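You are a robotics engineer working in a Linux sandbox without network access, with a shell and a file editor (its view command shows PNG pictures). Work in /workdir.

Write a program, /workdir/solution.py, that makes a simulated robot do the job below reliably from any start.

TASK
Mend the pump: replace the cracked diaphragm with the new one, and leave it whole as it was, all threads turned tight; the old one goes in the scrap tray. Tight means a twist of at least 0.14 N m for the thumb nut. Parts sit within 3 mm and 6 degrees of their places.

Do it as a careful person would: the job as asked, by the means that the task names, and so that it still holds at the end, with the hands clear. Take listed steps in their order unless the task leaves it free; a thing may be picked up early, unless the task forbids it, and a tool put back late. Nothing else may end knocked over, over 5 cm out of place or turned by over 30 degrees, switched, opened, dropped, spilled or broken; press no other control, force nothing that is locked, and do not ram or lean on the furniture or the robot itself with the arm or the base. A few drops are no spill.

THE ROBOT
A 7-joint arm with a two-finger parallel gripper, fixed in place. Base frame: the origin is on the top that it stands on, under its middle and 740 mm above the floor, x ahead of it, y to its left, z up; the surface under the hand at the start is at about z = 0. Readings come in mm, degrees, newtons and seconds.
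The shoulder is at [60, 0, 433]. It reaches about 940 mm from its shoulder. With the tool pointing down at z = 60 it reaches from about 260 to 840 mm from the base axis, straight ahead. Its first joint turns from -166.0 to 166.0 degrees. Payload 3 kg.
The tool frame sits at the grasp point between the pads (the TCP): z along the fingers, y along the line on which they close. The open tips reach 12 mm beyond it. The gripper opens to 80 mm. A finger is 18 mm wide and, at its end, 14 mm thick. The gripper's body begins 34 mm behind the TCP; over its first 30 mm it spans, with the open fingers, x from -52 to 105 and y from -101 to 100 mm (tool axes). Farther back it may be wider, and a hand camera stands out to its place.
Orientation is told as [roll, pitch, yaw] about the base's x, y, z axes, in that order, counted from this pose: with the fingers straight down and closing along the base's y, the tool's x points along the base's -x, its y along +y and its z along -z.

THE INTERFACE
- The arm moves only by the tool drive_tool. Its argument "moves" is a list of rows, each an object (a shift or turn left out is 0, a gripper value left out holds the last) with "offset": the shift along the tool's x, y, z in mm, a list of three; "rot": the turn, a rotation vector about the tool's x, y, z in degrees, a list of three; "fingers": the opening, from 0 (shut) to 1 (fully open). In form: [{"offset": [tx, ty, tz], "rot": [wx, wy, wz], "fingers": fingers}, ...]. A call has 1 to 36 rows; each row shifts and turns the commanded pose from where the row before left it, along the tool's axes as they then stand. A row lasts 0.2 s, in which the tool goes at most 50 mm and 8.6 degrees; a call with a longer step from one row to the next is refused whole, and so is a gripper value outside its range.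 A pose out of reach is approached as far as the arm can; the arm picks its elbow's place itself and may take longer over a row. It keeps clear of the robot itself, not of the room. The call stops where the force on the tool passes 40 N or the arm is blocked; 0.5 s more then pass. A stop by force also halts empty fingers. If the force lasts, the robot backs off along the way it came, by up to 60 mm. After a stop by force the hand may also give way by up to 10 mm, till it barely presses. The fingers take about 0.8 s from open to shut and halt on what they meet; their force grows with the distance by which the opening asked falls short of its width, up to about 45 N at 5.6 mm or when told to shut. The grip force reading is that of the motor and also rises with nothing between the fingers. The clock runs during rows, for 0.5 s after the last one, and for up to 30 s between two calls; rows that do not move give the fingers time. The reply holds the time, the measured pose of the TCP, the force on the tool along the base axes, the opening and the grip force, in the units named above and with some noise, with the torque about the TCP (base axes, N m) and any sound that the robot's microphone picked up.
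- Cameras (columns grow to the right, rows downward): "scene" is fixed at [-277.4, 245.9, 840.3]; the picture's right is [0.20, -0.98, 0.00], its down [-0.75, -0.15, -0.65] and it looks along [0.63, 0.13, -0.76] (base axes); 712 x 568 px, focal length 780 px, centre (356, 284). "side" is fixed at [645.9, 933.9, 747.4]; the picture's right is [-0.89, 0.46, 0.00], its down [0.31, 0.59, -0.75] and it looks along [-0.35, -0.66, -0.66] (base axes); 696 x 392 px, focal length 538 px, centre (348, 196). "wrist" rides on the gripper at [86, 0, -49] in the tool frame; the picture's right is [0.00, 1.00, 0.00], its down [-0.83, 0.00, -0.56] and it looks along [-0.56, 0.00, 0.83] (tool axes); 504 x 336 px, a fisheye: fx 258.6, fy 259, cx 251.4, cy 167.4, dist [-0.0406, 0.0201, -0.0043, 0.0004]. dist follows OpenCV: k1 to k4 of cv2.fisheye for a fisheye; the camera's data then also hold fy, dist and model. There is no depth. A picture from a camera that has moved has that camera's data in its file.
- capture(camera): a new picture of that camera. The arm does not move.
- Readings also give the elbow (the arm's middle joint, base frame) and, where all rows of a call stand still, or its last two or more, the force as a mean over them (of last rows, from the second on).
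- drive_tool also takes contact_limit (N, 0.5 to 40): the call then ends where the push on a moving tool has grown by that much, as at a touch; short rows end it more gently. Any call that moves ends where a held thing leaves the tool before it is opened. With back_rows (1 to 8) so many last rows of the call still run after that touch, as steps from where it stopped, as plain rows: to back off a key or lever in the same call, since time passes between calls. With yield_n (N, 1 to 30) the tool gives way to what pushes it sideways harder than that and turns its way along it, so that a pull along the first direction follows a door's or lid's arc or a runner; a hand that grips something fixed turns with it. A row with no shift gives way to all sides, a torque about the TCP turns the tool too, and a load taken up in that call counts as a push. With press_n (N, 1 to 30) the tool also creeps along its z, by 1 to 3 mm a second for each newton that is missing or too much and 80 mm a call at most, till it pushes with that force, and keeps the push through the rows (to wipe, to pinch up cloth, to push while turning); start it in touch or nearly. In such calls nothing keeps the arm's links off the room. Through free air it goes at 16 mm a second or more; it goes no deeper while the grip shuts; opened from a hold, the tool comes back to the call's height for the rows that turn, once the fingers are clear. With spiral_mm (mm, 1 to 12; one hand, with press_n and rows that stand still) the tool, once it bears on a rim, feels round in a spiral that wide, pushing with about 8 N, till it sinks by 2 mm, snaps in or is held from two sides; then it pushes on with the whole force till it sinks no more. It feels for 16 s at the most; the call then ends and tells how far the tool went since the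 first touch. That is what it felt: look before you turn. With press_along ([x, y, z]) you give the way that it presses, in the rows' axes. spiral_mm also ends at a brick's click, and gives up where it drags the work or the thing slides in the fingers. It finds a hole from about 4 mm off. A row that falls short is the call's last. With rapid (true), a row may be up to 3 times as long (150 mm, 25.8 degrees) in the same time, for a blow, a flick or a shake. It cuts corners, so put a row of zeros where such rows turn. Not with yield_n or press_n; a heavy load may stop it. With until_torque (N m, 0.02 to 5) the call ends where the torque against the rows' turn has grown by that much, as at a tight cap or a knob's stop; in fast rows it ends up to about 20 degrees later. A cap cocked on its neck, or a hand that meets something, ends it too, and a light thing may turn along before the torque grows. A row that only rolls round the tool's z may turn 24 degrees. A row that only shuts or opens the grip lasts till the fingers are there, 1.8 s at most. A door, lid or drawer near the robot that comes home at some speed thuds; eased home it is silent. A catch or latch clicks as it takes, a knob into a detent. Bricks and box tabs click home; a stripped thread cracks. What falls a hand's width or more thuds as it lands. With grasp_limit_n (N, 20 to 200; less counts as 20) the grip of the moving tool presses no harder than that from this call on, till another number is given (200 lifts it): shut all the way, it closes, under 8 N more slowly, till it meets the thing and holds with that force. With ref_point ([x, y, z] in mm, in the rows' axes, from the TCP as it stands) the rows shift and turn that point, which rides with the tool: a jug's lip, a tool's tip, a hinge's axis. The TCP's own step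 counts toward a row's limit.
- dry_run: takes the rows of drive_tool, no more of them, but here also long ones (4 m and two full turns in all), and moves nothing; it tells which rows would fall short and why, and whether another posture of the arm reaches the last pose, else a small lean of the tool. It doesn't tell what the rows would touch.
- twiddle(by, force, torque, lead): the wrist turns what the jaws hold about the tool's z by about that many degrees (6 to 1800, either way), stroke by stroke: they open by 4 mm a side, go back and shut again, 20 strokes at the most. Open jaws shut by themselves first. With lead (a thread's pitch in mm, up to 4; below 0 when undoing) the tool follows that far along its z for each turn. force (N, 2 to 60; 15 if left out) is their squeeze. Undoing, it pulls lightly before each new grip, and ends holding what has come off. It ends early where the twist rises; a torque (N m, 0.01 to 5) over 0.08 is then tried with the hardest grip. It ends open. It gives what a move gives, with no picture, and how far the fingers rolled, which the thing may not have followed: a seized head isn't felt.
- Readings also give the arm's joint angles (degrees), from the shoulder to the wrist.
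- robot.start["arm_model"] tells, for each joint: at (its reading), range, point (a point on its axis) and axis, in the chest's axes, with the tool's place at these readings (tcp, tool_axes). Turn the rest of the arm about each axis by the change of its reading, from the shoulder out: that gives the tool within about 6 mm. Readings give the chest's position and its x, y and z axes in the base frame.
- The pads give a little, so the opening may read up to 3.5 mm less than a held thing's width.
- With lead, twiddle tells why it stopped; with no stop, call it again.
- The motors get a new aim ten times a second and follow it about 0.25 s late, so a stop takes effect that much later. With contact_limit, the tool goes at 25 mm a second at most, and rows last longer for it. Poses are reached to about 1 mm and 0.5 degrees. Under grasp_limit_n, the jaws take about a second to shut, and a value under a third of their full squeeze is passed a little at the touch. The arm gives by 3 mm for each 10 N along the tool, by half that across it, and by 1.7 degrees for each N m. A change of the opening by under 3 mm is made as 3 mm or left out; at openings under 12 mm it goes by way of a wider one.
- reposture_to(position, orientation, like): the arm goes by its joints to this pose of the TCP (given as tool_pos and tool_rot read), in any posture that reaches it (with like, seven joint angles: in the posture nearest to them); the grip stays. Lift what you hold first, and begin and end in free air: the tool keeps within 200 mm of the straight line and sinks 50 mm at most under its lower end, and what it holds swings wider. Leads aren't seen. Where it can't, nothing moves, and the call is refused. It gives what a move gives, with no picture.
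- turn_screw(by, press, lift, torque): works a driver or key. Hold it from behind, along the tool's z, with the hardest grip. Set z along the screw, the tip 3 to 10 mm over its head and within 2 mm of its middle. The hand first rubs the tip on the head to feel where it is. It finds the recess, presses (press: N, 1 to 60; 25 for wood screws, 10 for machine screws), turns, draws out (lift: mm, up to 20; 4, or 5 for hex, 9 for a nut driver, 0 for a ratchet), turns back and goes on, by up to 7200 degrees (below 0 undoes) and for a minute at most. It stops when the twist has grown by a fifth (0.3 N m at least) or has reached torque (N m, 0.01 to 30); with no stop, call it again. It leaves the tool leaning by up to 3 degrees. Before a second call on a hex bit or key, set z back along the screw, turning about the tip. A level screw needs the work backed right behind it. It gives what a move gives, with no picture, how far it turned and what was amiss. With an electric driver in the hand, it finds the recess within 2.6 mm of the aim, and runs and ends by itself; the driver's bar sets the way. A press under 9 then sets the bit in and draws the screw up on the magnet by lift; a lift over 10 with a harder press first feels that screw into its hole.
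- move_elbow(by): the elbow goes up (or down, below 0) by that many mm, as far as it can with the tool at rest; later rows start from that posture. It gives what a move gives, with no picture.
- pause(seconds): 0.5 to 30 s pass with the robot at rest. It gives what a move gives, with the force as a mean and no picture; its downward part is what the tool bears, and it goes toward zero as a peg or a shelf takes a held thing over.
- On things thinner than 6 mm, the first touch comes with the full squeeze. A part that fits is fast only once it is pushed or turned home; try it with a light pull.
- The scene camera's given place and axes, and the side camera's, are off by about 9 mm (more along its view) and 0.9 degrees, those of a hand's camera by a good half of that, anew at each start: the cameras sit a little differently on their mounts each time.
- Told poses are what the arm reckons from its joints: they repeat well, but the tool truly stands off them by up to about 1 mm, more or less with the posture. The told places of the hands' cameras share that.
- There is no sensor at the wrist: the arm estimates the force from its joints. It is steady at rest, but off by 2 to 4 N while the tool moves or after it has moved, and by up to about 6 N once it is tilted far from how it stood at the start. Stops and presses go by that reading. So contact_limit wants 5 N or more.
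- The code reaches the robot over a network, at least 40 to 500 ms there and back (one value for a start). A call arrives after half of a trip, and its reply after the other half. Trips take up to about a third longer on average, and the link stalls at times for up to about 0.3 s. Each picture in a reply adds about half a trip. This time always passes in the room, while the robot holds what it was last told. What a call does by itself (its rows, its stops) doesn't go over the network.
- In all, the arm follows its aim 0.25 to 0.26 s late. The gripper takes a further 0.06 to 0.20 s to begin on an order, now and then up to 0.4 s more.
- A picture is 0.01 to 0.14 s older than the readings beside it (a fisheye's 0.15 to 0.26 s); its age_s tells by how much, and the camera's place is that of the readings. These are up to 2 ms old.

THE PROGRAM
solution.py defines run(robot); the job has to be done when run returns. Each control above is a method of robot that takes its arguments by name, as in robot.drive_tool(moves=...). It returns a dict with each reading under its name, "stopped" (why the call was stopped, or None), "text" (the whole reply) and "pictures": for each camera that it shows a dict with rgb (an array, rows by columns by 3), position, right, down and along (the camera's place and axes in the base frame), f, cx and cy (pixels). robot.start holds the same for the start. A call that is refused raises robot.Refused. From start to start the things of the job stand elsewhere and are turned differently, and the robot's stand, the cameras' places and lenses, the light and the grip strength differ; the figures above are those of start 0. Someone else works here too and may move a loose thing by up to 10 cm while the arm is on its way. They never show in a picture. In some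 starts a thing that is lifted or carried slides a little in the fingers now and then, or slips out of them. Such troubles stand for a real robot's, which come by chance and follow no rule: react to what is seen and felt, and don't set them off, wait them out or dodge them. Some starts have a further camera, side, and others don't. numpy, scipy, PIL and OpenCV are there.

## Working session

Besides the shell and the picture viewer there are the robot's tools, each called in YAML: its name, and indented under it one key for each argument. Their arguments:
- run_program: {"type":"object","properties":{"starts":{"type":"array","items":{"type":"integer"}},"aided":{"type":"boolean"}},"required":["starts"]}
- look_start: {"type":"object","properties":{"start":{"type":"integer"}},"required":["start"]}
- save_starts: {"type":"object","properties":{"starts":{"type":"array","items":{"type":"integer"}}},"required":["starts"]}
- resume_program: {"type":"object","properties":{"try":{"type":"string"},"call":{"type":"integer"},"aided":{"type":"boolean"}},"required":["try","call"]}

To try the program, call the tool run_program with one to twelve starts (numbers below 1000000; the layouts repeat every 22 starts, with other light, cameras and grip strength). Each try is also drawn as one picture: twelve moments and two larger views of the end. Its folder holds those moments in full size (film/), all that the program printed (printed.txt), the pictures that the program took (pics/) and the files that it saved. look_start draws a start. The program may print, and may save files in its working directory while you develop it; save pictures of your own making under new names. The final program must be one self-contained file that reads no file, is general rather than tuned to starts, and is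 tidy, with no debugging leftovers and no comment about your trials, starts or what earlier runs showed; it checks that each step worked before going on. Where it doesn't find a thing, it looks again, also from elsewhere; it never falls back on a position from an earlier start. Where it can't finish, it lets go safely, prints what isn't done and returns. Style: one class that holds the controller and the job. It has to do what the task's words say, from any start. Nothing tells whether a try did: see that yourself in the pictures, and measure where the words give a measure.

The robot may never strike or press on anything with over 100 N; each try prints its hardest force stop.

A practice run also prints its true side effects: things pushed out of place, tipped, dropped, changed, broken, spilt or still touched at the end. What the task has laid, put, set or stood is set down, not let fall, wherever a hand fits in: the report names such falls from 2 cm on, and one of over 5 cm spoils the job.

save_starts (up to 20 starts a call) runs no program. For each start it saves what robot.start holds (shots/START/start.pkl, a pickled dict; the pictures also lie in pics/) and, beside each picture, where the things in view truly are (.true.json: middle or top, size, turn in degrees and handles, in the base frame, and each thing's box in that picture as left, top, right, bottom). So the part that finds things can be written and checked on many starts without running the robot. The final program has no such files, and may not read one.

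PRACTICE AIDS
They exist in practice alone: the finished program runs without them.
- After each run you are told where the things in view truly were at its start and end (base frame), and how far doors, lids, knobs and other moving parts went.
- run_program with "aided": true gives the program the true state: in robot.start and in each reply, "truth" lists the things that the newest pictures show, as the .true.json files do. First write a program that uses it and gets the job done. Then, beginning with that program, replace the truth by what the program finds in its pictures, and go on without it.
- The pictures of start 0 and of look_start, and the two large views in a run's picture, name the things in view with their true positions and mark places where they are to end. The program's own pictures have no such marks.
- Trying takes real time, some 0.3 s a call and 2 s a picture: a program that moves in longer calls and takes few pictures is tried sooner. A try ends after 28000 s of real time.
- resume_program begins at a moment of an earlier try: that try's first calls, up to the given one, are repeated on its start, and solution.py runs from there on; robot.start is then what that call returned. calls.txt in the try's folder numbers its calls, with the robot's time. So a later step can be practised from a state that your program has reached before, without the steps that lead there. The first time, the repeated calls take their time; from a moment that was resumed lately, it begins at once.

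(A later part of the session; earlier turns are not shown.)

```bash
cd /workdir; python3 -c "
import pickle,json,glob,numpy as np
for s in range(40):
    d=pickle.load(open(f'shots/{s}/start.pkl','rb'))
    T={}
    for f in glob.glob(f'shots/{s}/pics/*.true.json'):
        for t in json.load(open(f))['things']:
            T[(t['name'],tuple(t.get('centre',t.get('top'))))]=t
    print(s,d['tool_pos'],d['tool_rot'],list(d['pictures']), d['chest position'])
    for k,t in sorted(T.items()): print('    ',k,t['size'],t['yaw'])
" | head -420
```

```text
0 [239.5, 347.5, 415.3] [0.0, 0.0, 0.0] ['scene', 'wrist', 'side'] [0.2, -0.2, 432.9]
     ('cracked diaphragm', (406.0, 371.0, 86.0)) [84.0, 76.0, 12.0] -135.0
     ('new diaphragm', (294.0, 318.0, 6.0)) [84.0, 76.0, 12.0] -97.0
     ('pump head', (406.0, 371.0, 121.0)) [92.0, 76.0, 23.0] -135.0
     ('scrap', (223.0, 131.0, 4.0)) [144.0, 124.0] -132.0
     ('seal ring', (400.0, 378.0, 107.0)) [54.0, 54.0, 5.0] -135.0
     ('thumb nut', (361.0, 368.0, 131.0)) [25.0, 25.0, 26.0] -135.0
     ('thumb nut', (410.0, 417.0, 131.0)) [25.0, 25.0, 26.0] -135.0
     ('thumb nut', (428.0, 350.0, 131.0)) [25.0, 25.0, 26.0] -135.0
     ('valve plate', (406.0, 371.0, 100.0)) [84.0, 76.0, 16.0] -135.0
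1 [510.0, 203.9, 382.1] [0.0, 0.0, 0.0] ['scene', 'wrist', 'side'] [0.0, 0.0, 433.0]
     ('cracked diaphragm', (230.0, 406.0, 86.0)) [84.0, 76.0, 12.0] 45.0
     ('new diaphragm', (337.0, 339.0, 6.0)) [84.0, 76.0, 12.0] 178.0
     ('pump head', (230.0, 406.0, 121.0)) [92.0, 76.0, 23.0] 45.0
     ('scrap', (414.0, 647.0, 4.0)) [144.0, 124.0] 48.0
     ('seal ring', (237.0, 400.0, 107.0)) [54.0, 54.0, 5.0] 45.0
     ('thumb nut', (209.0, 428.0, 131.0)) [25.0, 25.0, 26.0] 45.0
     ('thumb nut', (226.0, 361.0, 131.0)) [25.0, 25.0, 26.0] 45.0
     ('thumb nut', (275.0, 410.0, 131.0)) [25.0, 25.0, 26.0] 45.0
     ('valve plate', (230.0, 406.0, 100.0)) [84.0, 76.0, 16.0] 45.0
2 [526.4, 55.8, 345.5] [0.0, 0.0, 0.0] ['scene', 'wrist', 'side'] [0.2, -0.2, 433.0]
     ('cracked diaphragm', (477.0, 301.0, 86.0)) [84.0, 76.0, 12.0] -135.0
     ('leaflet', (625.0, 107.0, 133.0)) [420.0, 193.0, 265.0] -133.0
     ('new diaphragm', (699.0, 495.0, 6.0)) [84.0, 76.0, 12.0] 20.0
     ('pump head', (477.0, 301.0, 121.0)) [92.0, 76.0, 23.0] -135.0
     ('scrap', (293.0, 60.0, 4.0)) [144.0, 124.0] -132.0
     ('scrap tray', (293.0, 60.0, 14.0)) [150.0, 130.0, 28.0] -132.0
     ('seal ring', (470.0, 307.0, 107.0)) [54.0, 54.0, 5.0] -135.0
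     ('thumb nut', (432.0, 297.0, 131.0)) [25.0, 25.0, 26.0] -135.0
     ('thumb nut', (481.0, 346.0, 131.0)) [25.0, 25.0, 26.0] -135.0
     ('thumb nut', (499.0, 279.0, 131.0)) [25.0, 25.0, 26.0] -135.0
     ('valve plate', (477.0, 301.0, 100.0)) [84.0, 76.0, 16.0] -135.0
3 [480.2, 175.1, 361.8] [-0.1, 0.1, 0.1] ['scene', 'wrist', 'side'] [-0.1, 0.0, 432.8]
     ('cracked diaphragm', (477.0, 301.0, 86.0)) [84.0, 76.0, 12.0] -135.0
     ('leaflet', (704.0, 138.0, 133.0)) [420.0, 193.0, 265.0] -143.0
     ('new diaphragm', (366.0, 209.0, 6.0)) [84.0, 76.0, 12.0] 28.0
     ('pump head', (477.0, 301.0, 121.0)) [92.0, 76.0, 23.0] -135.0
     ('scrap', (293.0, 60.0, 4.0)) [144.0, 124.0] -132.0
     ('scrap tray', (293.0, 60.0, 14.0)) [150.0, 130.0, 28.0] -132.0
     ('thumb nut', (432.0, 297.0, 131.0)) [25.0, 25.0, 26.0] -135.0
     ('thumb nut', (481.0, 346.0, 131.0)) [25.0, 25.0, 26.0] -135.0
     ('thumb nut', (499.0, 279.0, 131.0)) [25.0, 25.0, 26.0] -135.0
     ('valve plate', (477.0, 301.0, 100.0)) [84.0, 76.0, 16.0] -135.0
4 [377.6, 239.1, 363.2] [0.0, 0.0, 0.0] ['scene', 'wrist', 'side'] [0.1, -0.1, 432.7]
     ('cracked diaphragm', (301.0, 265.0, 86.0)) [84.0, 76.0, 12.0] 45.0
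     ('leaflet', (175.0, 505.0, 133.0)) [420.0, 193.0, 265.0] 55.0
     ('new diaphragm', (271.0, 24.0, 6.0)) [84.0, 76.0, 12.0] 52.0
     ('pump head', (301.0, 265.0, 121.0)) [92.0, 76.0, 23.0] 45.0
     ('scrap', (484.0, 506.0, 4.0)) [144.0, 124.0] 48.0
     ('thumb nut', (279.0, 286.0, 131.0)) [25.0, 25.0, 26.0] 45.0
     ('thumb nut', (297.0, 220.0, 131.0)) [25.0, 25.0, 26.0] 45.0
     ('thumb nut', (346.0, 269.0, 131.0)) [25.0, 25.0, 26.0] 45.0
     ('valve plate', (301.0, 265.0, 100.0)) [84.0, 76.0, 16.0] 45.0
5 [459.7, 241.4, 347.5] [0.0, 0.0, -0.1] ['scene', 'wrist', 'side'] [0.2, -0.1, 433.0]
     ('cracked diaphragm', (500.0, 25.0, 86.0)) [84.0, 76.0, 12.0] 0.0
     ('leaflet', (458.0, 295.0, 133.0)) [420.0, 193.0, 265.0] -9.0
     ('new diaphragm', (264.0, 51.0, 6.0)) [84.0, 76.0, 12.0] 179.0
     ('pump head', (500.0, 25.0, 121.0)) [92.0, 76.0, 23.0] 0.0
     ('scrap', (800.0, 65.0, 4.0)) [144.0, 124.0] 3.0
     ('seal ring', (500.0, 15.0, 107.0)) [54.0, 54.0, 5.0] 0.0
     ('thumb nut', (465.0, -5.0, 131.0)) [25.0, 25.0, 26.0] 0.0
     ('thumb nut', (500.0, 55.0, 131.0)) [25.0, 25.0, 26.0] 0.0
     ('thumb nut', (535.0, -5.0, 131.0)) [25.0, 25.0, 26.0] 0.0
     ('valve plate', (500.0, 25.0, 100.0)) [84.0, 76.0, 16.0] 0.0
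6 [421.2, 131.6, 393.0] [0.0, 0.0, 0.0] ['scene', 'wrist', 'side'] [-0.0, -0.0, 433.2]
     ('cracked diaphragm', (350.0, 125.0, 86.0)) [84.0, 76.0, 12.0] 0.0
     ('leaflet', (363.0, 445.0, 133.0)) [420.0, 193.0, 265.0] 4.0
     ('new diaphragm', (436.0, 197.0, 6.0)) [84.0, 76.0, 12.0] -125.0
     ('pump head', (350.0, 125.0, 121.0)) [92.0, 76.0, 23.0] 0.0
     ('scrap', (650.0, 165.0, 4.0)) [144.0, 124.0] 3.0
     ('seal ring', (350.0, 115.0, 107.0)) [54.0, 54.0, 5.0] 0.0
     ('thumb nut', (315.0, 95.0, 131.0)) [25.0, 25.0, 26.0] 0.0
     ('thumb nut', (350.0, 155.0, 131.0)) [25.0, 25.0, 26.0] 0.0
     ('thumb nut', (385.0, 95.0, 131.0)) [25.0, 25.0, 26.0] 0.0
     ('valve plate', (350.0, 125.0, 100.0)) [84.0, 76.0, 16.0] 0.0
7 [464.7, 311.7, 330.5] [0.0, 0.0, 0.0] ['scene', 'wrist', 'side'] [0.0, -0.1, 433.0]
     ('cracked diaphragm', (406.0, 371.0, 86.0)) [84.0, 76.0, 12.0] -135.0
     ('leaflet', (646.0, 217.0, 133.0)) [420.0, 193.0, 265.0] -118.0
     ('new diaphragm', (496.0, 461.0, 6.0)) [84.0, 76.0, 12.0] 139.0
     ('pump head', (406.0, 371.0, 121.0)) [92.0, 76.0, 23.0] -135.0
     ('scrap', (223.0, 131.0, 4.0)) [144.0, 124.0] -132.0
     ('scrap tray', (223.0, 131.0, 14.0)) [150.0, 130.0, 28.0] -132.0
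     ('seal ring', (400.0, 378.0, 107.0)) [54.0, 54.0, 5.0] -135.0
     ('thumb nut', (361.0, 368.0, 131.0)) [25.0, 25.0, 26.0] -135.0
     ('thumb nut', (410.0, 417.0, 131.0)) [25.0, 25.0, 26.0] -135.0
     ('thumb nut', (428.0, 350.0, 131.0)) [25.0, 25.0, 26.0] -135.0
     ('valve plate', (406.0, 371.0, 100.0)) [84.0, 76.0, 16.0] -135.0
8 [48.4, 403.1, 408.3] [-0.1, 0.0, 0.0] ['scene', 'wrist', 'side'] [-0.1, -0.1, 433.2]
     ('cracked diaphragm', (336.0, 442.0, 86.0)) [84.0, 76.0, 12.0] -135.0
     ('new diaphragm', (394.0, 364.0, 6.0)) [84.0, 76.0, 12.0] 79.0
     ('pump head', (336.0, 442.0, 121.0)) [92.0, 76.0, 23.0] -135.0
     ('scrap', (152.0, 201.0, 4.0)) [144.0, 124.0] -132.0
     ('seal ring', (329.0, 449.0, 107.0)) [54.0, 54.0, 5.0] -135.0
     ('thumb nut', (290.0, 439.0, 131.0)) [25.0, 25.0, 26.0] -135.0
     ('thumb nut', (339.0, 488.0, 131.0)) [25.0, 25.0, 26.0] -135.0
     ('thumb nut', (357.0, 421.0, 131.0)) [25.0, 25.0, 26.0] -135.0
     ('valve plate', (336.0, 442.0, 100.0)) [84.0, 76.0, 16.0] -135.0
9 [443.2, 214.9, 384.2] [0.0, 0.0, 0.0] ['scene', 'wrist', 'side'] [-0.1, -0.1, 433.0]
     ('cracked diaphragm', (500.0, 25.0, 86.0)) [84.0, 76.0, 12.0] 0.0
     ('leaflet', (551.0, 316.0, 133.0)) [420.0, 193.0, 265.0] 4.0
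     ('new diaphragm', (263.0, -61.0, 6.0)) [84.0, 76.0, 12.0] -20.0
     ('pump head', (500.0, 25.0, 121.0)) [92.0, 76.0, 23.0] 0.0
     ('scrap', (800.0, 65.0, 4.0)) [144.0, 124.0] 3.0
     ('thumb nut', (465.0, -5.0, 131.0)) [25.0, 25.0, 26.0] 0.0
     ('thumb nut', (500.0, 55.0, 131.0)) [25.0, 25.0, 26.0] 0.0
     ('thumb nut', (535.0, -5.0, 131.0)) [25.0, 25.0, 26.0] 0.0
     ('valve plate', (500.0, 25.0, 100.0)) [84.0, 76.0, 16.0] 0.0
10 [483.2, -43.5, 361.0] [0.0, 0.0, 0.0] ['scene', 'wrist', 'side'] [0.2, 0.1, 433.0]
     ('cracked diaphragm', (477.0, 301.0, 86.0)) [84.0, 76.0, 12.0] -135.0
     ('filter carton', (382.0, -318.0, 45.0)) [160.0, 110.0, 90.0] -139.0
     ('leaflet', (558.0, 59.0, 133.0)) [420.0, 193.0, 265.0] -137.0
     ('new diaphragm', (603.0, 481.0, 6.0)) [84.0, 76.0, 12.0] -31.0
     ('pump head', (477.0, 301.0, 121.0)) [92.0, 76.0, 23.0] -135.0
     ('scrap', (293.0, 60.0, 4.0)) [144.0, 124.0] -132.0
     ('scrap tray', (293.0, 60.0, 14.0)) [150.0, 130.0, 28.0] -132.0
     ('seal ring', (470.0, 307.0, 107.0)) [54.0, 54.0, 5.0] -135.0
     ('thumb nut', (432.0, 297.0, 131.0)) [25.0, 25.0, 26.0] -135.0
     ('thumb nut', (481.0, 346.0, 131.0)) [25.0, 25.0, 26.0] -135.0
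     ('thumb nut', (499.0, 279.0, 131.0)) [25.0, 25.0, 26.0] -135.0
     ('valve plate', (477.0, 301.0, 100.0)) [84.0, 76.0, 16.0] -135.0
11 [348.4, 419.5, 379.8] [0.0, 0.0, 0.1] ['scene', 'wrist', 'side'] [-0.0, 0.0, 433.1]
     ('cracked diaphragm', (477.0, 301.0, 86.0)) [84.0, 76.0, 12.0] -135.0
     ('new diaphragm', (506.0, 488.0, 6.0)) [84.0, 76.0, 12.0] 116.0
     ('pump head', (477.0, 301.0, 121.0)) [92.0, 76.0, 23.0] -135.0
     ('scrap', (293.0, 60.0, 4.0)) [144.0, 124.0] -132.0
     ('seal ring', (470.0, 307.0, 107.0)) [54.0, 54.0, 5.0] -135.0
     ('thumb nut', (432.0, 297.0, 131.0)) [25.0, 25.0, 26.0] -135.0
     ('thumb nut', (481.0, 346.0, 131.0)) [25.0, 25.0, 26.0] -135.0
     ('thumb nut', (499.0, 279.0, 131.0)) [25.0, 25.0, 26.0] -135.0
     ('valve plate', (477.0, 301.0, 100.0)) [84.0, 76.0, 16.0] -135.0
12 [46.9, 452.2, 406.5] [0.1, 0.2, -0.2] ['scene', 'wrist', 'side'] [0.2, 0.1, 432.9]
     ('cracked diaphragm', (406.0, 371.0, 86.0)) [84.0, 76.0, 12.0] -135.0
     ('new diaphragm', (486.0, 484.0, 6.0)) [84.0, 76.0, 12.0] -9.0
     ('pump head', (406.0, 371.0, 121.0)) [92.0, 76.0, 23.0] -135.0
     ('scrap', (223.0, 131.0, 4.0)) [144.0, 124.0] -132.0
     ('thumb nut', (361.0, 368.0, 131.0)) [25.0, 25.0, 26.0] -135.0
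     ('thumb nut', (410.0, 417.0, 131.0)) [25.0, 25.0, 26.0] -135.0
     ('thumb nut', (428.0, 350.0, 131.0)) [25.0, 25.0, 26.0] -135.0
     ('valve plate', (406.0, 371.0, 100.0)) [84.0, 76.0, 16.0] -135.0
13 [389.3, 152.5, 363.4] [0.1, -0.1, -0.1] ['scene', 'wrist', 'side'] [-0.1, -0.1, 433.1]
     ('cracked diaphragm', (336.0, 371.0, 86.0)) [84.0, 76.0, 12.0] 45.0
     ('new diaphragm', (269.0, 242.0, 6.0)) [84.0, 76.0, 12.0] -87.0
     ('pump head', (336.0, 371.0, 121.0)) [92.0, 76.0, 23.0] 45.0
     ('scrap', (520.0, 612.0, 4.0)) [144.0, 124.0] 48.0
     ('seal ring', (343.0, 364.0, 107.0)) [54.0, 54.0, 5.0] 45.0
     ('thumb nut', (315.0, 393.0, 131.0)) [25.0, 25.0, 26.0] 45.0
     ('thumb nut', (333.0, 326.0, 131.0)) [25.0, 25.0, 26.0] 45.0
     ('thumb nut', (382.0, 375.0, 131.0)) [25.0, 25.0, 26.0] 45.0
     ('valve plate', (336.0, 371.0, 100.0)) [84.0, 76.0, 16.0] 45.0
14 [514.6, -93.4, 353.3] [0.0, 0.0, 0.0] ['scene', 'wrist', 'side'] [-0.1, 0.0, 433.2]
     ('cracked diaphragm', (477.0, 301.0, 86.0)) [84.0, 76.0, 12.0] -135.0
     ('filter carton', (382.0, -318.0, 45.0)) [160.0, 110.0, 90.0] -139.0
     ('leaflet', (633.0, 45.0, 133.0)) [420.0, 193.0, 265.0] -138.0
     ('new diaphragm', (517.0, 205.0, 6.0)) [84.0, 76.0, 12.0] 17.0
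     ('pump head', (477.0, 301.0, 121.0)) [92.0, 76.0, 23.0] -135.0
     ('scrap', (293.0, 60.0, 4.0)) [144.0, 124.0] -132.0
     ('scrap tray', (293.0, 60.0, 14.0)) [150.0, 130.0, 28.0] -132.0
     ('seal ring', (470.0, 308.0, 107.0)) [54.0, 54.0, 5.0] -135.0
     ('thumb nut', (432.0, 297.0, 131.0)) [25.0, 25.0, 26.0] -135.0
     ('thumb nut', (481.0, 346.0, 131.0)) [25.0, 25.0, 26.0] -135.0
     ('thumb nut', (499.0, 279.0, 131.0)) [25.0, 25.0, 26.0] -135.0
     ('valve plate', (477.0, 301.0, 100.0)) [84.0, 76.0, 16.0] -135.0
15 [511.7, -55.2, 357.5] [0.0, 0.0, -0.1] ['scene', 'wrist', 'side'] [-0.2, 0.0, 433.0]
     ('cracked diaphragm', (477.0, 301.0, 86.0)) [84.0, 76.0, 12.0] -135.0
     ('filter carton', (382.0, -318.0, 45.0)) [160.0, 110.0, 90.0] -139.0
     ('leaflet', (697.0, 115.0, 133.0)) [420.0, 193.0, 265.0] -124.0
     ('new diaphragm', (663.0, 486.0, 6.0)) [84.0, 76.0, 12.0] 79.0
     ('pump head', (477.0, 301.0, 121.0)) [92.0, 76.0, 23.0] -135.0
     ('scrap', (293.0, 60.0, 4.0)) [144.0, 124.0] -132.0
     ('scrap tray', (293.0, 60.0, 14.0)) [150.0, 130.0, 28.0] -132.0
     ('seal ring', (470.0, 307.0, 107.0)) [54.0, 54.0, 5.0] -135.0
     ('thumb nut', (432.0, 297.0, 131.0)) [25.0, 25.0, 26.0] -135.0
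     ('thumb nut', (481.0, 346.0, 131.0)) [25.0, 25.0, 26.0] -135.0
     ('thumb nut', (499.0, 279.0, 131.0)) [25.0, 25.0, 26.0] -135.0
     ('valve plate', (477.0, 301.0, 100.0)) [84.0, 76.0, 16.0] -135.0
16 [392.8, -207.1, 398.5] [0.0, 0.0, 0.1] ['scene', 'wrist', 'side'] [0.0, 0.1, 432.9]
     ('cracked diaphragm', (450.0, -75.0, 86.0)) [84.0, 76.0, 12.0] 0.0
     ('new diaphragm', (295.0, -125.0, 6.0)) [84.0, 76.0, 12.0] 108.0
     ('pump head', (450.0, -75.0, 121.0)) [92.0, 76.0, 23.0] 0.0
     ('scrap', (750.0, -35.0, 4.0)) [144.0, 124.0] 3.0
     ('thumb nut', (415.0, -105.0, 131.0)) [25.0, 25.0, 26.0] 0.0
     ('thumb nut', (450.0, -45.0, 131.0)) [25.0, 25.0, 26.0] 0.0
     ('thumb nut', (485.0, -105.0, 131.0)) [25.0, 25.0, 26.0] 0.0
     ('valve plate', (450.0, -75.0, 100.0)) [84.0, 76.0, 16.0] 0.0
17 [182.7, 526.2, 387.4] [0.1, 0.0, 0.0] ['scene', 'wrist', 'side'] [-0.0, -0.1, 433.0]
     ('cracked diaphragm', (406.0, 371.0, 86.0)) [84.0, 76.0, 12.0] -135.0
     ('new diaphragm', (454.0, 484.0, 6.0)) [84.0, 76.0, 12.0] 134.0
     ('pump head', (406.0, 371.0, 121.0)) [92.0, 76.0, 23.0] -135.0
     ('scrap', (223.0, 131.0, 4.0)) [144.0, 124.0] -132.0
     ('seal ring', (400.0, 378.0, 107.0)) [54.0, 54.0, 5.0] -135.0
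     ('thumb nut', (361.0, 368.0, 131.0)) [25.0, 25.0, 26.0] -135.0
     ('thumb nut', (410.0, 417.0, 131.0)) [25.0, 25.0, 26.0] -135.0
     ('thumb nut', (428.0, 350.0, 131.0)) [25.0, 25.0, 26.0] -135.0
     ('valve plate', (406.0, 371.0, 100.0)) [84.0, 76.0, 16.0] -135.0
18 [127.1, 382.4, 376.1] [0.0, 0.0, 0.1] ['scene', 'wrist', 'side'] [0.2, -0.1, 433.0]
     ('cracked diaphragm', (230.0, 336.0, 86.0)) [84.0, 76.0, 12.0] 45.0
     ('leaflet', (62.0, 575.0, 133.0)) [420.0, 193.0, 265.0] 54.0
     ('new diaphragm', (362.0, 259.0, 6.0)) [84.0, 76.0, 12.0] 116.0
     ('pump head', (230.0, 336.0, 121.0)) [92.0, 76.0, 23.0] 45.0
     ('scrap', (414.0, 576.0, 4.0)) [144.0, 124.0] 48.0
     ('seal ring', (237.0, 329.0, 107.0)) [54.0, 54.0, 5.0] 45.0
     ('thumb nut', (209.0, 357.0, 131.0)) [25.0, 25.0, 26.0] 45.0
     ('thumb nut', (226.0, 290.0, 131.0)) [25.0, 25.0, 26.0] 45.0
     ('thumb nut', (275.0, 339.0, 131.0)) [25.0, 25.0, 26.0] 45.0
     ('valve plate', (230.0, 336.0, 100.0)) [84.0, 76.0, 16.0] 45.0
19 [288.3, 402.8, 387.8] [0.0, 0.0, 0.0] ['scene', 'wrist', 'side'] [-0.1, -0.1, 433.0]
     ('cracked diaphragm', (350.0, 125.0, 86.0)) [84.0, 76.0, 12.0] 0.0
     ('leaflet', (340.0, 441.0, 133.0)) [420.0, 193.0, 265.0] 5.0
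     ('new diaphragm', (301.0, 222.0, 6.0)) [84.0, 76.0, 12.0] 71.0
     ('pump head', (350.0, 125.0, 121.0)) [92.0, 76.0, 23.0] 0.0
     ('scrap', (650.0, 165.0, 4.0)) [144.0, 124.0] 3.0
     ('seal ring', (350.0, 115.0, 107.0)) [54.0, 54.0, 5.0] 0.0
     ('thumb nut', (315.0, 95.0, 131.0)) [25.0, 25.0, 26.0] 0.0
     ('thumb nut', (350.0, 155.0, 131.0)) [25.0, 25.0, 26.0] 0.0
     ('thumb nut', (385.0, 95.0, 131.0)) [25.0, 25.0, 26.0] 0.0
     ('valve plate', (350.0, 125.0, 100.0)) [84.0, 76.0, 16.0] 0.0
20 [-170.8, 355.0, 398.3] [0.0, 0.0, -0.1] ['scene', 'wrist', 'side'] [0.0, 0.1, 433.0]
     ('cracked diaphragm', (75.0, 500.0, 86.0)) [84.0, 76.0, 12.0] 90.0
     ('leaflet', (-222.0, 478.0, 133.0)) [420.0, 193.0, 265.0] 97.0
     ('new diaphragm', (12.0, 347.0, 6.0)) [84.0, 76.0, 12.0] 13.0
     ('pump head', (75.0, 500.0, 121.0)) [92.0, 76.0, 23.0] 90.0
     ('scrap', (35.0, 800.0, 4.0)) [144.0, 124.0] 93.0
     ('seal ring', (85.0, 500.0, 107.0)) [54.0, 54.0, 5.0] 90.0
     ('thumb nut', (45.0, 500.0, 131.0)) [25.0, 25.0, 26.0] 90.0
     ('thumb nut', (105.0, 465.0, 131.0)) [25.0, 25.0, 26.0] 90.0
     ('thumb nut', (105.0, 535.0, 131.0)) [25.0, 25.0, 26.0] 90.0
     ('valve plate', (75.0, 500.0, 100.0)) [84.0, 76.0, 16.0] 90.0
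21 [313.1, 309.1, 365.8] [0.0, 0.0, 0.0] ['scene', 'wrist', 'side'] [-0.1, -0.0, 432.8]
     ('cracked diaphragm', (230.0, 336.0, 86.0)) [84.0, 76.0, 12.0] 45.0
     ('new diaphragm', (313.0, 432.0, 6.0)) [84.0, 76.0, 12.0] -94.0
     ('pump head', (230.0, 336.0, 121.0)) [92.0, 76.0, 23.0] 45.0
     ('scrap', (414.0, 576.0, 4.0)) [144.0, 124.0] 48.0
     ('seal ring', (237.0, 329.0, 107.0)) [54.0, 54.0, 5.0] 45.0
     ('thumb nut', (209.0, 357.0, 131.0)) [25.0, 25.0, 26.0] 45.0
     ('thumb nut', (226.0, 290.0, 131.0)) [25.0, 25.0, 26.0] 45.0
     ('thumb nut', (275.0, 339.0, 131.0)) [25.0, 25.0, 26.0] 45.0
     ('valve plate', (230.0, 336.0, 100.0)) [84.0, 76.0, 16.0] 45.0
22 [475.7, 97.6, 412.0] [0.0, 0.0, 0.0] ['scene', 'wrist', 'side'] [0.1, -0.2, 433.1]
     ('cracked diaphragm', (406.0, 371.0, 86.0)) [84.0, 76.0, 12.0] -135.0
     ('leaflet', (609.0, 254.0, 133.0)) [420.0, 193.0, 265.0] -137.0
     ('new diaphragm', (294.0, 318.0, 6.0)) [84.0, 76.0, 12.0] -97.0
     ('pump head', (406.0, 371.0, 121.0)) [92.0, 76.0, 23.0] -135.0
     ('scrap', (223.0, 131.0, 4.0)) [144.0, 124.0] -132.0
     ('seal ring', (400.0, 378.0, 107.0)) [54.0, 54.0, 5.0] -135.0
     ('thumb nut', (361.0, 368.0, 131.0)) [25.0, 25.0, 26.0] -135.0
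     ('thumb nut', (410.0, 417.0, 131.0)) [25.0, 25.0, 26.0] -135.0
     ('thumb nut', (428.0, 350.0, 131.0)) [25.0, 25.0, 26.0] -135.0
     ('valve plate', (406.0, 371.0, 100.0)) [84.0, 76.0, 16.0] -135.0
23 [154.6, 515.0, 341.8] [0.1, 0.0, 0.0] ['scene', 'wrist', 'side'] [-0.1, 0.1, 432.9]
     ('cracked diaphragm', (230.0, 406.0, 86.0)) [84.0, 76.0, 12.0] 45.0
     ('leaflet', (89.0, 525.0, 133.0)) [420.0, 193.0, 265.0] 44.0
     ('new diaphragm', (337.0, 339.0, 6.0)) [84.0, 76.0, 12.0] 178.0
     ('pump head', (230.0, 406.0, 121.0)) [92.0, 76.0, 23.0] 45.0
     ('scrap', (414.0, 647.0, 4.0)) [144.0, 124.0] 48.0
     ('scrap tray', (414.0, 647.0, 14.0)) [150.0, 130.0, 28.0] 48.0
     ('seal ring', (237.0, 400.0, 107.0)) [54.0, 54.0, 5.0] 45.0
     ('thumb nut', (209.0, 428.0, 131.0)) [25.0, 25.0, 26.0] 45.0
     ('thumb nut', (226.0, 361.0, 131.0)) [25.0, 25.0, 26.0] 45.0
     ('thumb nut', (275.0, 410.0, 131.0)) [25.0, 25.0, 26.0] 45.0
     ('valve plate', (230.0, 406.0, 100.0)) [84.0, 76.0, 16.0] 45.0
24 [170.3, 381.5, 393.5] [0.0, 0.0, 0.0] ['scene', 'wrist', 'side'] [0.0, 0.1, 433.1]
     ('cracked diaphragm', (477.0, 301.0, 86.0)) [84.0, 76.0, 12.0] -135.0
     ('new diaphragm', (699.0, 495.0, 6.0)) [84.0, 76.0, 12.0] 20.0
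     ('pump head', (477.0, 301.0, 121.0)) [92.0, 76.0, 23.0] -135.0
     ('scrap', (293.0, 60.0, 4.0)) [144.0, 124.0] -132.0
     ('seal ring', (470.0, 307.0, 107.0)) [54.0, 54.0, 5.0] -135.0
     ('thumb nut', (432.0, 297.0, 131.0)) [25.0, 25.0, 26.0] -135.0
     ('thumb nut', (481.0, 346.0, 131.0)) [25.0, 25.0, 26.0] -135.0
     ('thumb nut', (499.0, 279.0, 131.0)) [25.0, 25.0, 26.0] -135.0
     ('valve plate', (477.0, 301.0, 100.0)) [84.0, 76.0, 16.0] -135.0
25 [168.8, 482.7, 397.5] [-0.1, 0.1, 0.1] ['scene', 'wrist', 'side'] [0.1, -0.0, 432.8]
     ('cracked diaphragm', (477.0, 301.0, 86.0)) [84.0, 76.0, 12.0] -135.0
     ('new diaphragm', (366.0, 209.0, 6.0)) [84.0, 76.0, 12.0] 28.0
     ('pump head', (477.0, 301.0, 121.0)) [92.0, 76.0, 23.0] -135.0
     ('scrap', (293.0, 60.0, 4.0)) [144.0, 124.0] -132.0
     ('thumb nut', (432.0, 297.0, 131.0)) [25.0, 25.0, 26.0] -135.0
     ('thumb nut', (481.0, 346.0, 131.0)) [25.0, 25.0, 26.0] -135.0
     ('thumb nut', (499.0, 279.0, 131.0)) [25.0, 25.0, 26.0] -135.0
     ('valve plate', (477.0, 301.0, 100.0)) [84.0, 76.0, 16.0] -135.0
26 [151.2, 364.3, 393.1] [0.0, 0.0, 0.0] ['scene', 'wrist', 'side'] [0.0, 0.0, 433.1]
     ('cracked diaphragm', (301.0, 265.0, 86.0)) [84.0, 76.0, 12.0] 45.0
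     ('leaflet', (175.0, 505.0, 133.0)) [420.0, 193.0, 265.0] 55.0
     ('new diaphragm', (271.0, 24.0, 6.0)) [84.0, 76.0, 12.0] 52.0
     ('pump head', (301.0, 265.0, 121.0)) [92.0, 76.0, 23.0] 45.0
     ('scrap', (484.0, 506.0, 4.0)) [144.0, 124.0] 48.0
     ('seal ring', (308.0, 258.0, 107.0)) [54.0, 54.0, 5.0] 45.0
     ('thumb nut', (279.0, 286.0, 131.0)) [25.0, 25.0, 26.0] 45.0
     ('thumb nut', (297.0, 220.0, 131.0)) [25.0, 25.0, 26.0] 45.0
     ('thumb nut', (346.0, 269.0, 131.0)) [25.0, 25.0, 26.0] 45.0
     ('valve plate', (301.0, 265.0, 100.0)) [84.0, 76.0, 16.0] 45.0
27 [470.2, 120.2, 385.2] [0.0, 0.0, -0.1] ['scene', 'wrist', 'side'] [0.0, 0.0, 433.0]
     ('cracked diaphragm', (500.0, 25.0, 86.0)) [84.0, 76.0, 12.0] 0.0
     ('leaflet', (458.0, 295.0, 133.0)) [420.0, 193.0, 265.0] -9.0
     ('new diaphragm', (264.0, 51.0, 6.0)) [84.0, 76.0, 12.0] 179.0
     ('pump head', (500.0, 25.0, 121.0)) [92.0, 76.0, 23.0] 0.0
     ('scrap', (800.0, 65.0, 4.0)) [144.0, 124.0] 3.0
     ('seal ring', (500.0, 15.0, 107.0)) [54.0, 54.0, 5.0] 0.0
     ('thumb nut', (465.0, -5.0, 131.0)) [25.0, 25.0, 26.0] 0.0
     ('thumb nut', (500.0, 55.0, 131.0)) [25.0, 25.0, 26.0] 0.0
     ('thumb nut', (535.0, -5.0, 131.0)) [25.0, 25.0, 26.0] 0.0
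     ('valve plate', (500.0, 25.0, 100.0)) [84.0, 76.0, 16.0] 0.0
28 [465.4, 129.8, 401.3] [0.0, 0.0, 0.0] ['scene', 'wrist', 'side'] [-0.1, -0.1, 433.2]
     ('cracked diaphragm', (350.0, 125.0, 86.0)) [84.0, 76.0, 12.0] 0.0
     ('new diaphragm', (436.0, 197.0, 6.0)) [84.0, 76.0, 12.0] -125.0
     ('pump head', (350.0, 125.0, 121.0)) [92.0, 76.0, 23.0] 0.0
     ('scrap', (650.0, 165.0, 4.0)) [144.0, 124.0] 3.0
     ('scrap tray', (650.0, 165.0, 14.0)) [150.0, 130.0, 28.0] 3.0
     ('seal ring', (350.0, 115.0, 107.0)) [54.0, 54.0, 5.0] 0.0
     ('thumb nut', (315.0, 95.0, 131.0)) [25.0, 25.0, 26.0] 0.0
     ('thumb nut', (350.0, 155.0, 131.0)) [25.0, 25.0, 26.0] 0.0
     ('thumb nut', (385.0, 95.0, 131.0)) [25.0, 25.0, 26.0] 0.0
     ('valve plate', (350.0, 125.0, 100.0)) [84.0, 76.0, 16.0] 0.0
29 [172.4, 382.3, 407.7] [0.0, 0.0, 0.0] ['scene', 'wrist', 'side'] [-0.0, 0.1, 432.9]
     ('cracked diaphragm', (406.0, 371.0, 86.0)) [84.0, 76.0, 12.0] -135.0
     ('new diaphragm', (496.0, 461.0, 6.0)) [84.0, 76.0, 12.0] 139.0
     ('pump head', (406.0, 371.0, 121.0)) [92.0, 76.0, 23.0] -135.0
     ('scrap', (223.0, 131.0, 4.0)) [144.0, 124.0] -132.0
     ('seal ring', (400.0, 378.0, 107.0)) [54.0, 54.0, 5.0] -135.0
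     ('thumb nut', (361.0, 368.0, 131.0)) [25.0, 25.0, 26.0] -135.0
     ('thumb nut', (410.0, 417.0, 131.0)) [25.0, 25.0, 26.0] -135.0
     ('thumb nut', (428.0, 350.0, 131.0)) [25.0, 25.0, 26.0] -135.0
     ('valve plate', (406.0, 371.0, 100.0)) [84.0, 76.0, 16.0] -135.0
30 [-11.1, 387.9, 323.4] [0.1, 0.0, 0.0] ['scene', 'wrist', 'side'] [0.0, 0.1, 433.1]
     ('cracked diaphragm', (336.0, 442.0, 86.0)) [84.0, 76.0, 12.0] -135.0
     ('new diaphragm', (394.0, 364.0, 6.0)) [84.0, 76.0, 12.0] 79.0
     ('pump head', (336.0, 442.0, 121.0)) [92.0, 76.0, 23.0] -135.0
     ('scrap', (152.0, 201.0, 4.0)) [144.0, 124.0] -132.0
     ('scrap tray', (152.0, 201.0, 14.0)) [150.0, 130.0, 28.0] -132.0
     ('seal ring', (329.0, 449.0, 107.0)) [54.0, 54.0, 5.0] -135.0
     ('thumb nut', (290.0, 439.0, 131.0)) [25.0, 25.0, 26.0] -135.0
     ('thumb nut', (339.0, 488.0, 131.0)) [25.0, 25.0, 26.0] -135.0
     ('thumb nut', (357.0, 421.0, 131.0)) [25.0, 25.0, 26.0] -135.0
     ('valve plate', (336.0, 442.0, 100.0)) [84.0, 76.0, 16.0] -135.0
31 [394.7, -341.8, 321.7] [0.0, 0.0, 0.0] ['scene', 'wrist', 'side'] [0.2, -0.0, 432.9]
     ('cracked diaphragm', (500.0, 25.0, 86.0)) [84.0, 76.0, 12.0] 0.0
     ('new diaphragm', (263.0, -61.0, 6.0)) [84.0, 76.0, 12.0] -20.0
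     ('pump head', (500.0, 25.0, 121.0)) [92.0, 76.0, 23.0] 0.0
     ('scrap', (800.0, 65.0, 4.0)) [144.0, 124.0] 3.0
     ('seal ring', (500.0, 15.0, 107.0)) [54.0, 54.0, 5.0] 0.0
     ('thumb nut', (465.0, -5.0, 131.0)) [25.0, 25.0, 26.0] 0.0
     ('thumb nut', (500.0, 55.0, 131.0)) [25.0, 25.0, 26.0] 0.0
     ('thumb nut', (535.0, -5.0, 131.0)) [25.0, 25.0, 26.0] 0.0
     ('valve plate', (500.0, 25.0, 100.0)) [84.0, 76.0, 16.0] 0.0
32 [487.5, 41.9, 414.6] [0.0, 0.0, 0.0] ['scene', 'wrist', 'side'] [0.3, 0.1, 433.0]
     ('cracked diaphragm', (477.0, 301.0, 86.0)) [84.0, 76.0, 12.0] -135.0
     ('leaflet', (558.0, 59.0, 133.0)) [420.0, 193.0, 265.0] -137.0
     ('new diaphragm', (603.0, 481.0, 6.0)) [84.0, 76.0, 12.0] -31.0
     ('pump head', (477.0, 301.0, 121.0)) [92.0, 76.0, 23.0] -135.0
     ('scrap', (293.0, 60.0, 4.0)) [144.0, 124.0] -132.0
     ('thumb nut', (432.0, 297.0, 131.0)) [25.0, 25.0, 26.0] -135.0
     ('thumb nut', (481.0, 346.0, 131.0)) [25.0, 25.0, 26.0] -135.0
     ('thumb nut', (499.0, 279.0, 131.0)) [25.0, 25.0, 26.0] -135.0
     ('valve plate', (477.0, 301.0, 100.0)) [84.0, 76.0, 16.0] -135.0
33 [507.2, 237.0, 342.9] [0.0, 0.0, 0.0] ['scene', 'wrist', 'side'] [0.1, 0.1, 433.0]
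     ('cracked diaphragm', (477.0, 301.0, 86.0)) [84.0, 76.0, 12.0] -135.0
     ('leaflet', (715.0, 140.0, 133.0)) [420.0, 193.0, 265.0] -118.0
     ('new diaphragm', (506.0, 488.0, 6.0)) [84.0, 76.0, 12.0] 116.0
     ('pump head', (477.0, 301.0, 121.0)) [92.0, 76.0, 23.0] -135.0
     ('scrap', (293.0, 60.0, 4.0)) [144.0, 124.0] -132.0
     ('scrap tray', (293.0, 60.0, 14.0)) [150.0, 130.0, 28.0] -132.0
     ('thumb nut', (432.0, 297.0, 131.0)) [25.0, 25.0, 26.0] -135.0
     ('thumb nut', (481.0, 346.0, 131.0)) [25.0, 25.0, 26.0] -135.0
     ('thumb nut', (499.0, 279.0, 131.0)) [25.0, 25.0, 26.0] -135.0
     ('valve plate', (477.0, 301.0, 100.0)) [84.0, 76.0, 16.0] -135.0
34 [279.4, 480.6, 421.2] [0.0, 0.0, 0.0] ['scene', 'wrist', 'side'] [-0.0, -0.0, 432.9]
     ('cracked diaphragm', (406.0, 371.0, 86.0)) [84.0, 76.0, 12.0] -135.0
     ('new diaphragm', (486.0, 485.0, 6.0)) [84.0, 76.0, 12.0] -9.0
     ('pump head', (406.0, 371.0, 121.0)) [92.0, 76.0, 23.0] -135.0
     ('scrap', (223.0, 131.0, 4.0)) [144.0, 124.0] -132.0
     ('seal ring', (400.0, 378.0, 107.0)) [54.0, 54.0, 5.0] -135.0
     ('thumb nut', (361.0, 368.0, 131.0)) [25.0, 25.0, 26.0] -135.0
     ('thumb nut', (410.0, 417.0, 131.0)) [25.0, 25.0, 26.0] -135.0
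     ('thumb nut', (428.0, 350.0, 131.0)) [25.0, 25.0, 26.0] -135.0
     ('valve plate', (406.0, 371.0, 100.0)) [84.0, 76.0, 16.0] -135.0
35 [253.1, 392.7, 400.2] [0.0, 0.1, -0.2] ['scene', 'wrist', 'side'] [-0.1, 0.1, 432.9]
     ('cracked diaphragm', (336.0, 371.0, 86.0)) [84.0, 76.0, 12.0] 45.0
     ('leaflet', (203.0, 684.0, 133.0)) [420.0, 193.0, 265.0] 42.0
     ('new diaphragm', (269.0, 242.0, 6.0)) [84.0, 76.0, 12.0] -87.0
     ('pump head', (336.0, 371.0, 121.0)) [92.0, 76.0, 23.0] 45.0
     ('scrap', (520.0, 612.0, 4.0)) [144.0, 124.0] 48.0
     ('seal ring', (343.0, 364.0, 107.0)) [54.0, 54.0, 5.0] 45.0
     ('thumb nut', (315.0, 393.0, 131.0)) [25.0, 25.0, 26.0] 45.0
     ('thumb nut', (333.0, 326.0, 131.0)) [25.0, 25.0, 26.0] 45.0
     ('thumb nut', (382.0, 375.0, 131.0)) [25.0, 25.0, 26.0] 45.0
     ('valve plate', (336.0, 371.0, 100.0)) [84.0, 76.0, 16.0] 45.0
36 [527.1, -115.6, 382.3] [-0.1, -0.1, 0.0] ['scene', 'wrist', 'side'] [0.0, -0.0, 433.0]
     ('cracked diaphragm', (477.0, 301.0, 86.0)) [84.0, 76.0, 12.0] -135.0
     ('filter carton', (382.0, -318.0, 45.0)) [160.0, 110.0, 90.0] -139.0
     ('leaflet', (633.0, 45.0, 133.0)) [420.0, 193.0, 265.0] -138.0
     ('new diaphragm', (517.0, 205.0, 6.0)) [84.0, 76.0, 12.0] 17.0
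     ('pump head', (477.0, 301.0, 121.0)) [92.0, 76.0, 23.0] -135.0
     ('scrap', (293.0, 60.0, 4.0)) [144.0, 124.0] -132.0
     ('seal ring', (470.0, 308.0, 107.0)) [54.0, 54.0, 5.0] -135.0
     ('thumb nut', (432.0, 297.0, 131.0)) [25.0, 25.0, 26.0] -135.0
     ('thumb nut', (481.0, 346.0, 131.0)) [25.0, 25.0, 26.0] -135.0
     ('thumb nut', (499.0, 279.0, 131.0)) [25.0, 25.0, 26.0] -135.0
     ('valve plate', (477.0, 301.0, 100.0)) [84.0, 76.0, 16.0] -135.0
37 [456.5, -19.6, 381.9] [0.0, 0.0, 0.0] ['scene', 'wrist', 'side'] [-0.1, -0.0, 433.0]
     ('cracked diaphragm', (477.0, 301.0, 86.0)) [84.0, 76.0, 12.0] -135.0
     ('leaflet', (697.0, 115.0, 133.0)) [420.0, 193.0, 265.0] -124.0
     ('new diaphragm', (663.0, 486.0, 6.0)) [84.0, 76.0, 12.0] 79.0
     ('pump head', (477.0, 301.0, 121.0)) [92.0, 76.0, 23.0] -135.0
     ('scrap', (293.0, 60.0, 4.0)) [144.0, 124.0] -132.0
     ('scrap tray', (293.0, 60.0, 14.0)) [150.0, 130.0, 28.0] -132.0
     ('seal ring', (470.0, 307.0, 107.0)) [54.0, 54.0, 5.0] -135.0
     ('thumb nut', (432.0, 297.0, 131.0)) [25.0, 25.0, 26.0] -135.0
     ('thumb nut', (481.0, 346.0, 131.0)) [25.0, 25.0, 26.0] -135.0
     ('thumb nut', (499.0, 279.0, 131.0)) [25.0, 25.0, 26.0] -135.0
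     ('valve plate', (477.0, 301.0, 100.0)) [84.0, 76.0, 16.0] -135.0
38 [418.4, -245.8, 412.1] [0.0, 0.0, -0.1] ['scene', 'wrist', 'side'] [0.0, -0.1, 433.2]
     ('cracked diaphragm', (450.0, -75.0, 86.0)) [84.0, 76.0, 12.0] 0.0
     ('new diaphragm', (295.0, -125.0, 6.0)) [84.0, 76.0, 12.0] 108.0
     ('pump head', (450.0, -75.0, 121.0)) [92.0, 76.0, 23.0] 0.0
     ('scrap', (750.0, -35.0, 4.0)) [144.0, 124.0] 3.0
     ('seal ring', (450.0, -85.0, 107.0)) [54.0, 54.0, 5.0] 0.0
     ('thumb nut', (415.0, -105.0, 131.0)) [25.0, 25.0, 26.0] 0.0
     ('thumb nut', (450.0, -45.0, 131.0)) [25.0, 25.0, 26.0] 0.0
     ('thumb nut', (485.0, -105.0, 131.0)) [25.0, 25.0, 26.0] 0.0
     ('valve plate', (450.0, -75.0, 100.0)) [84.0, 76.0, 16.0] 0.0
39 [484.3, 31.8, 320.7] [0.0, 0.0, 0.0] ['scene', 'wrist', 'side'] [-0.0, 0.1, 433.0]
```

```bash
cd /workdir; mkdir -p v; python3 -c "
import pickle,numpy as np,cv2
ims=[]
for s in range(22):
    d=pickle.load(open(f'shots/{s}/start.pkl','rb'))
    im=cv2.resize(d['pictures']['scene']['rgb'],(534,426),interpolation=cv2.INTER_AREA)
    cv2.putText(im,str(s),(5,25),0,0.9,(255,0,0),2)
    ims.append(im)
ims+= [np.zeros_like(ims[0])]*2
for k in range(2):
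    cv2.imwrite(f'v/scenes{k}.png',np.vstack([np.hstack(ims[k*12+r*4:k*12+r*4+4]) for r in range(3)])[:,:,::-1])
"
```

```text
(no output)
```

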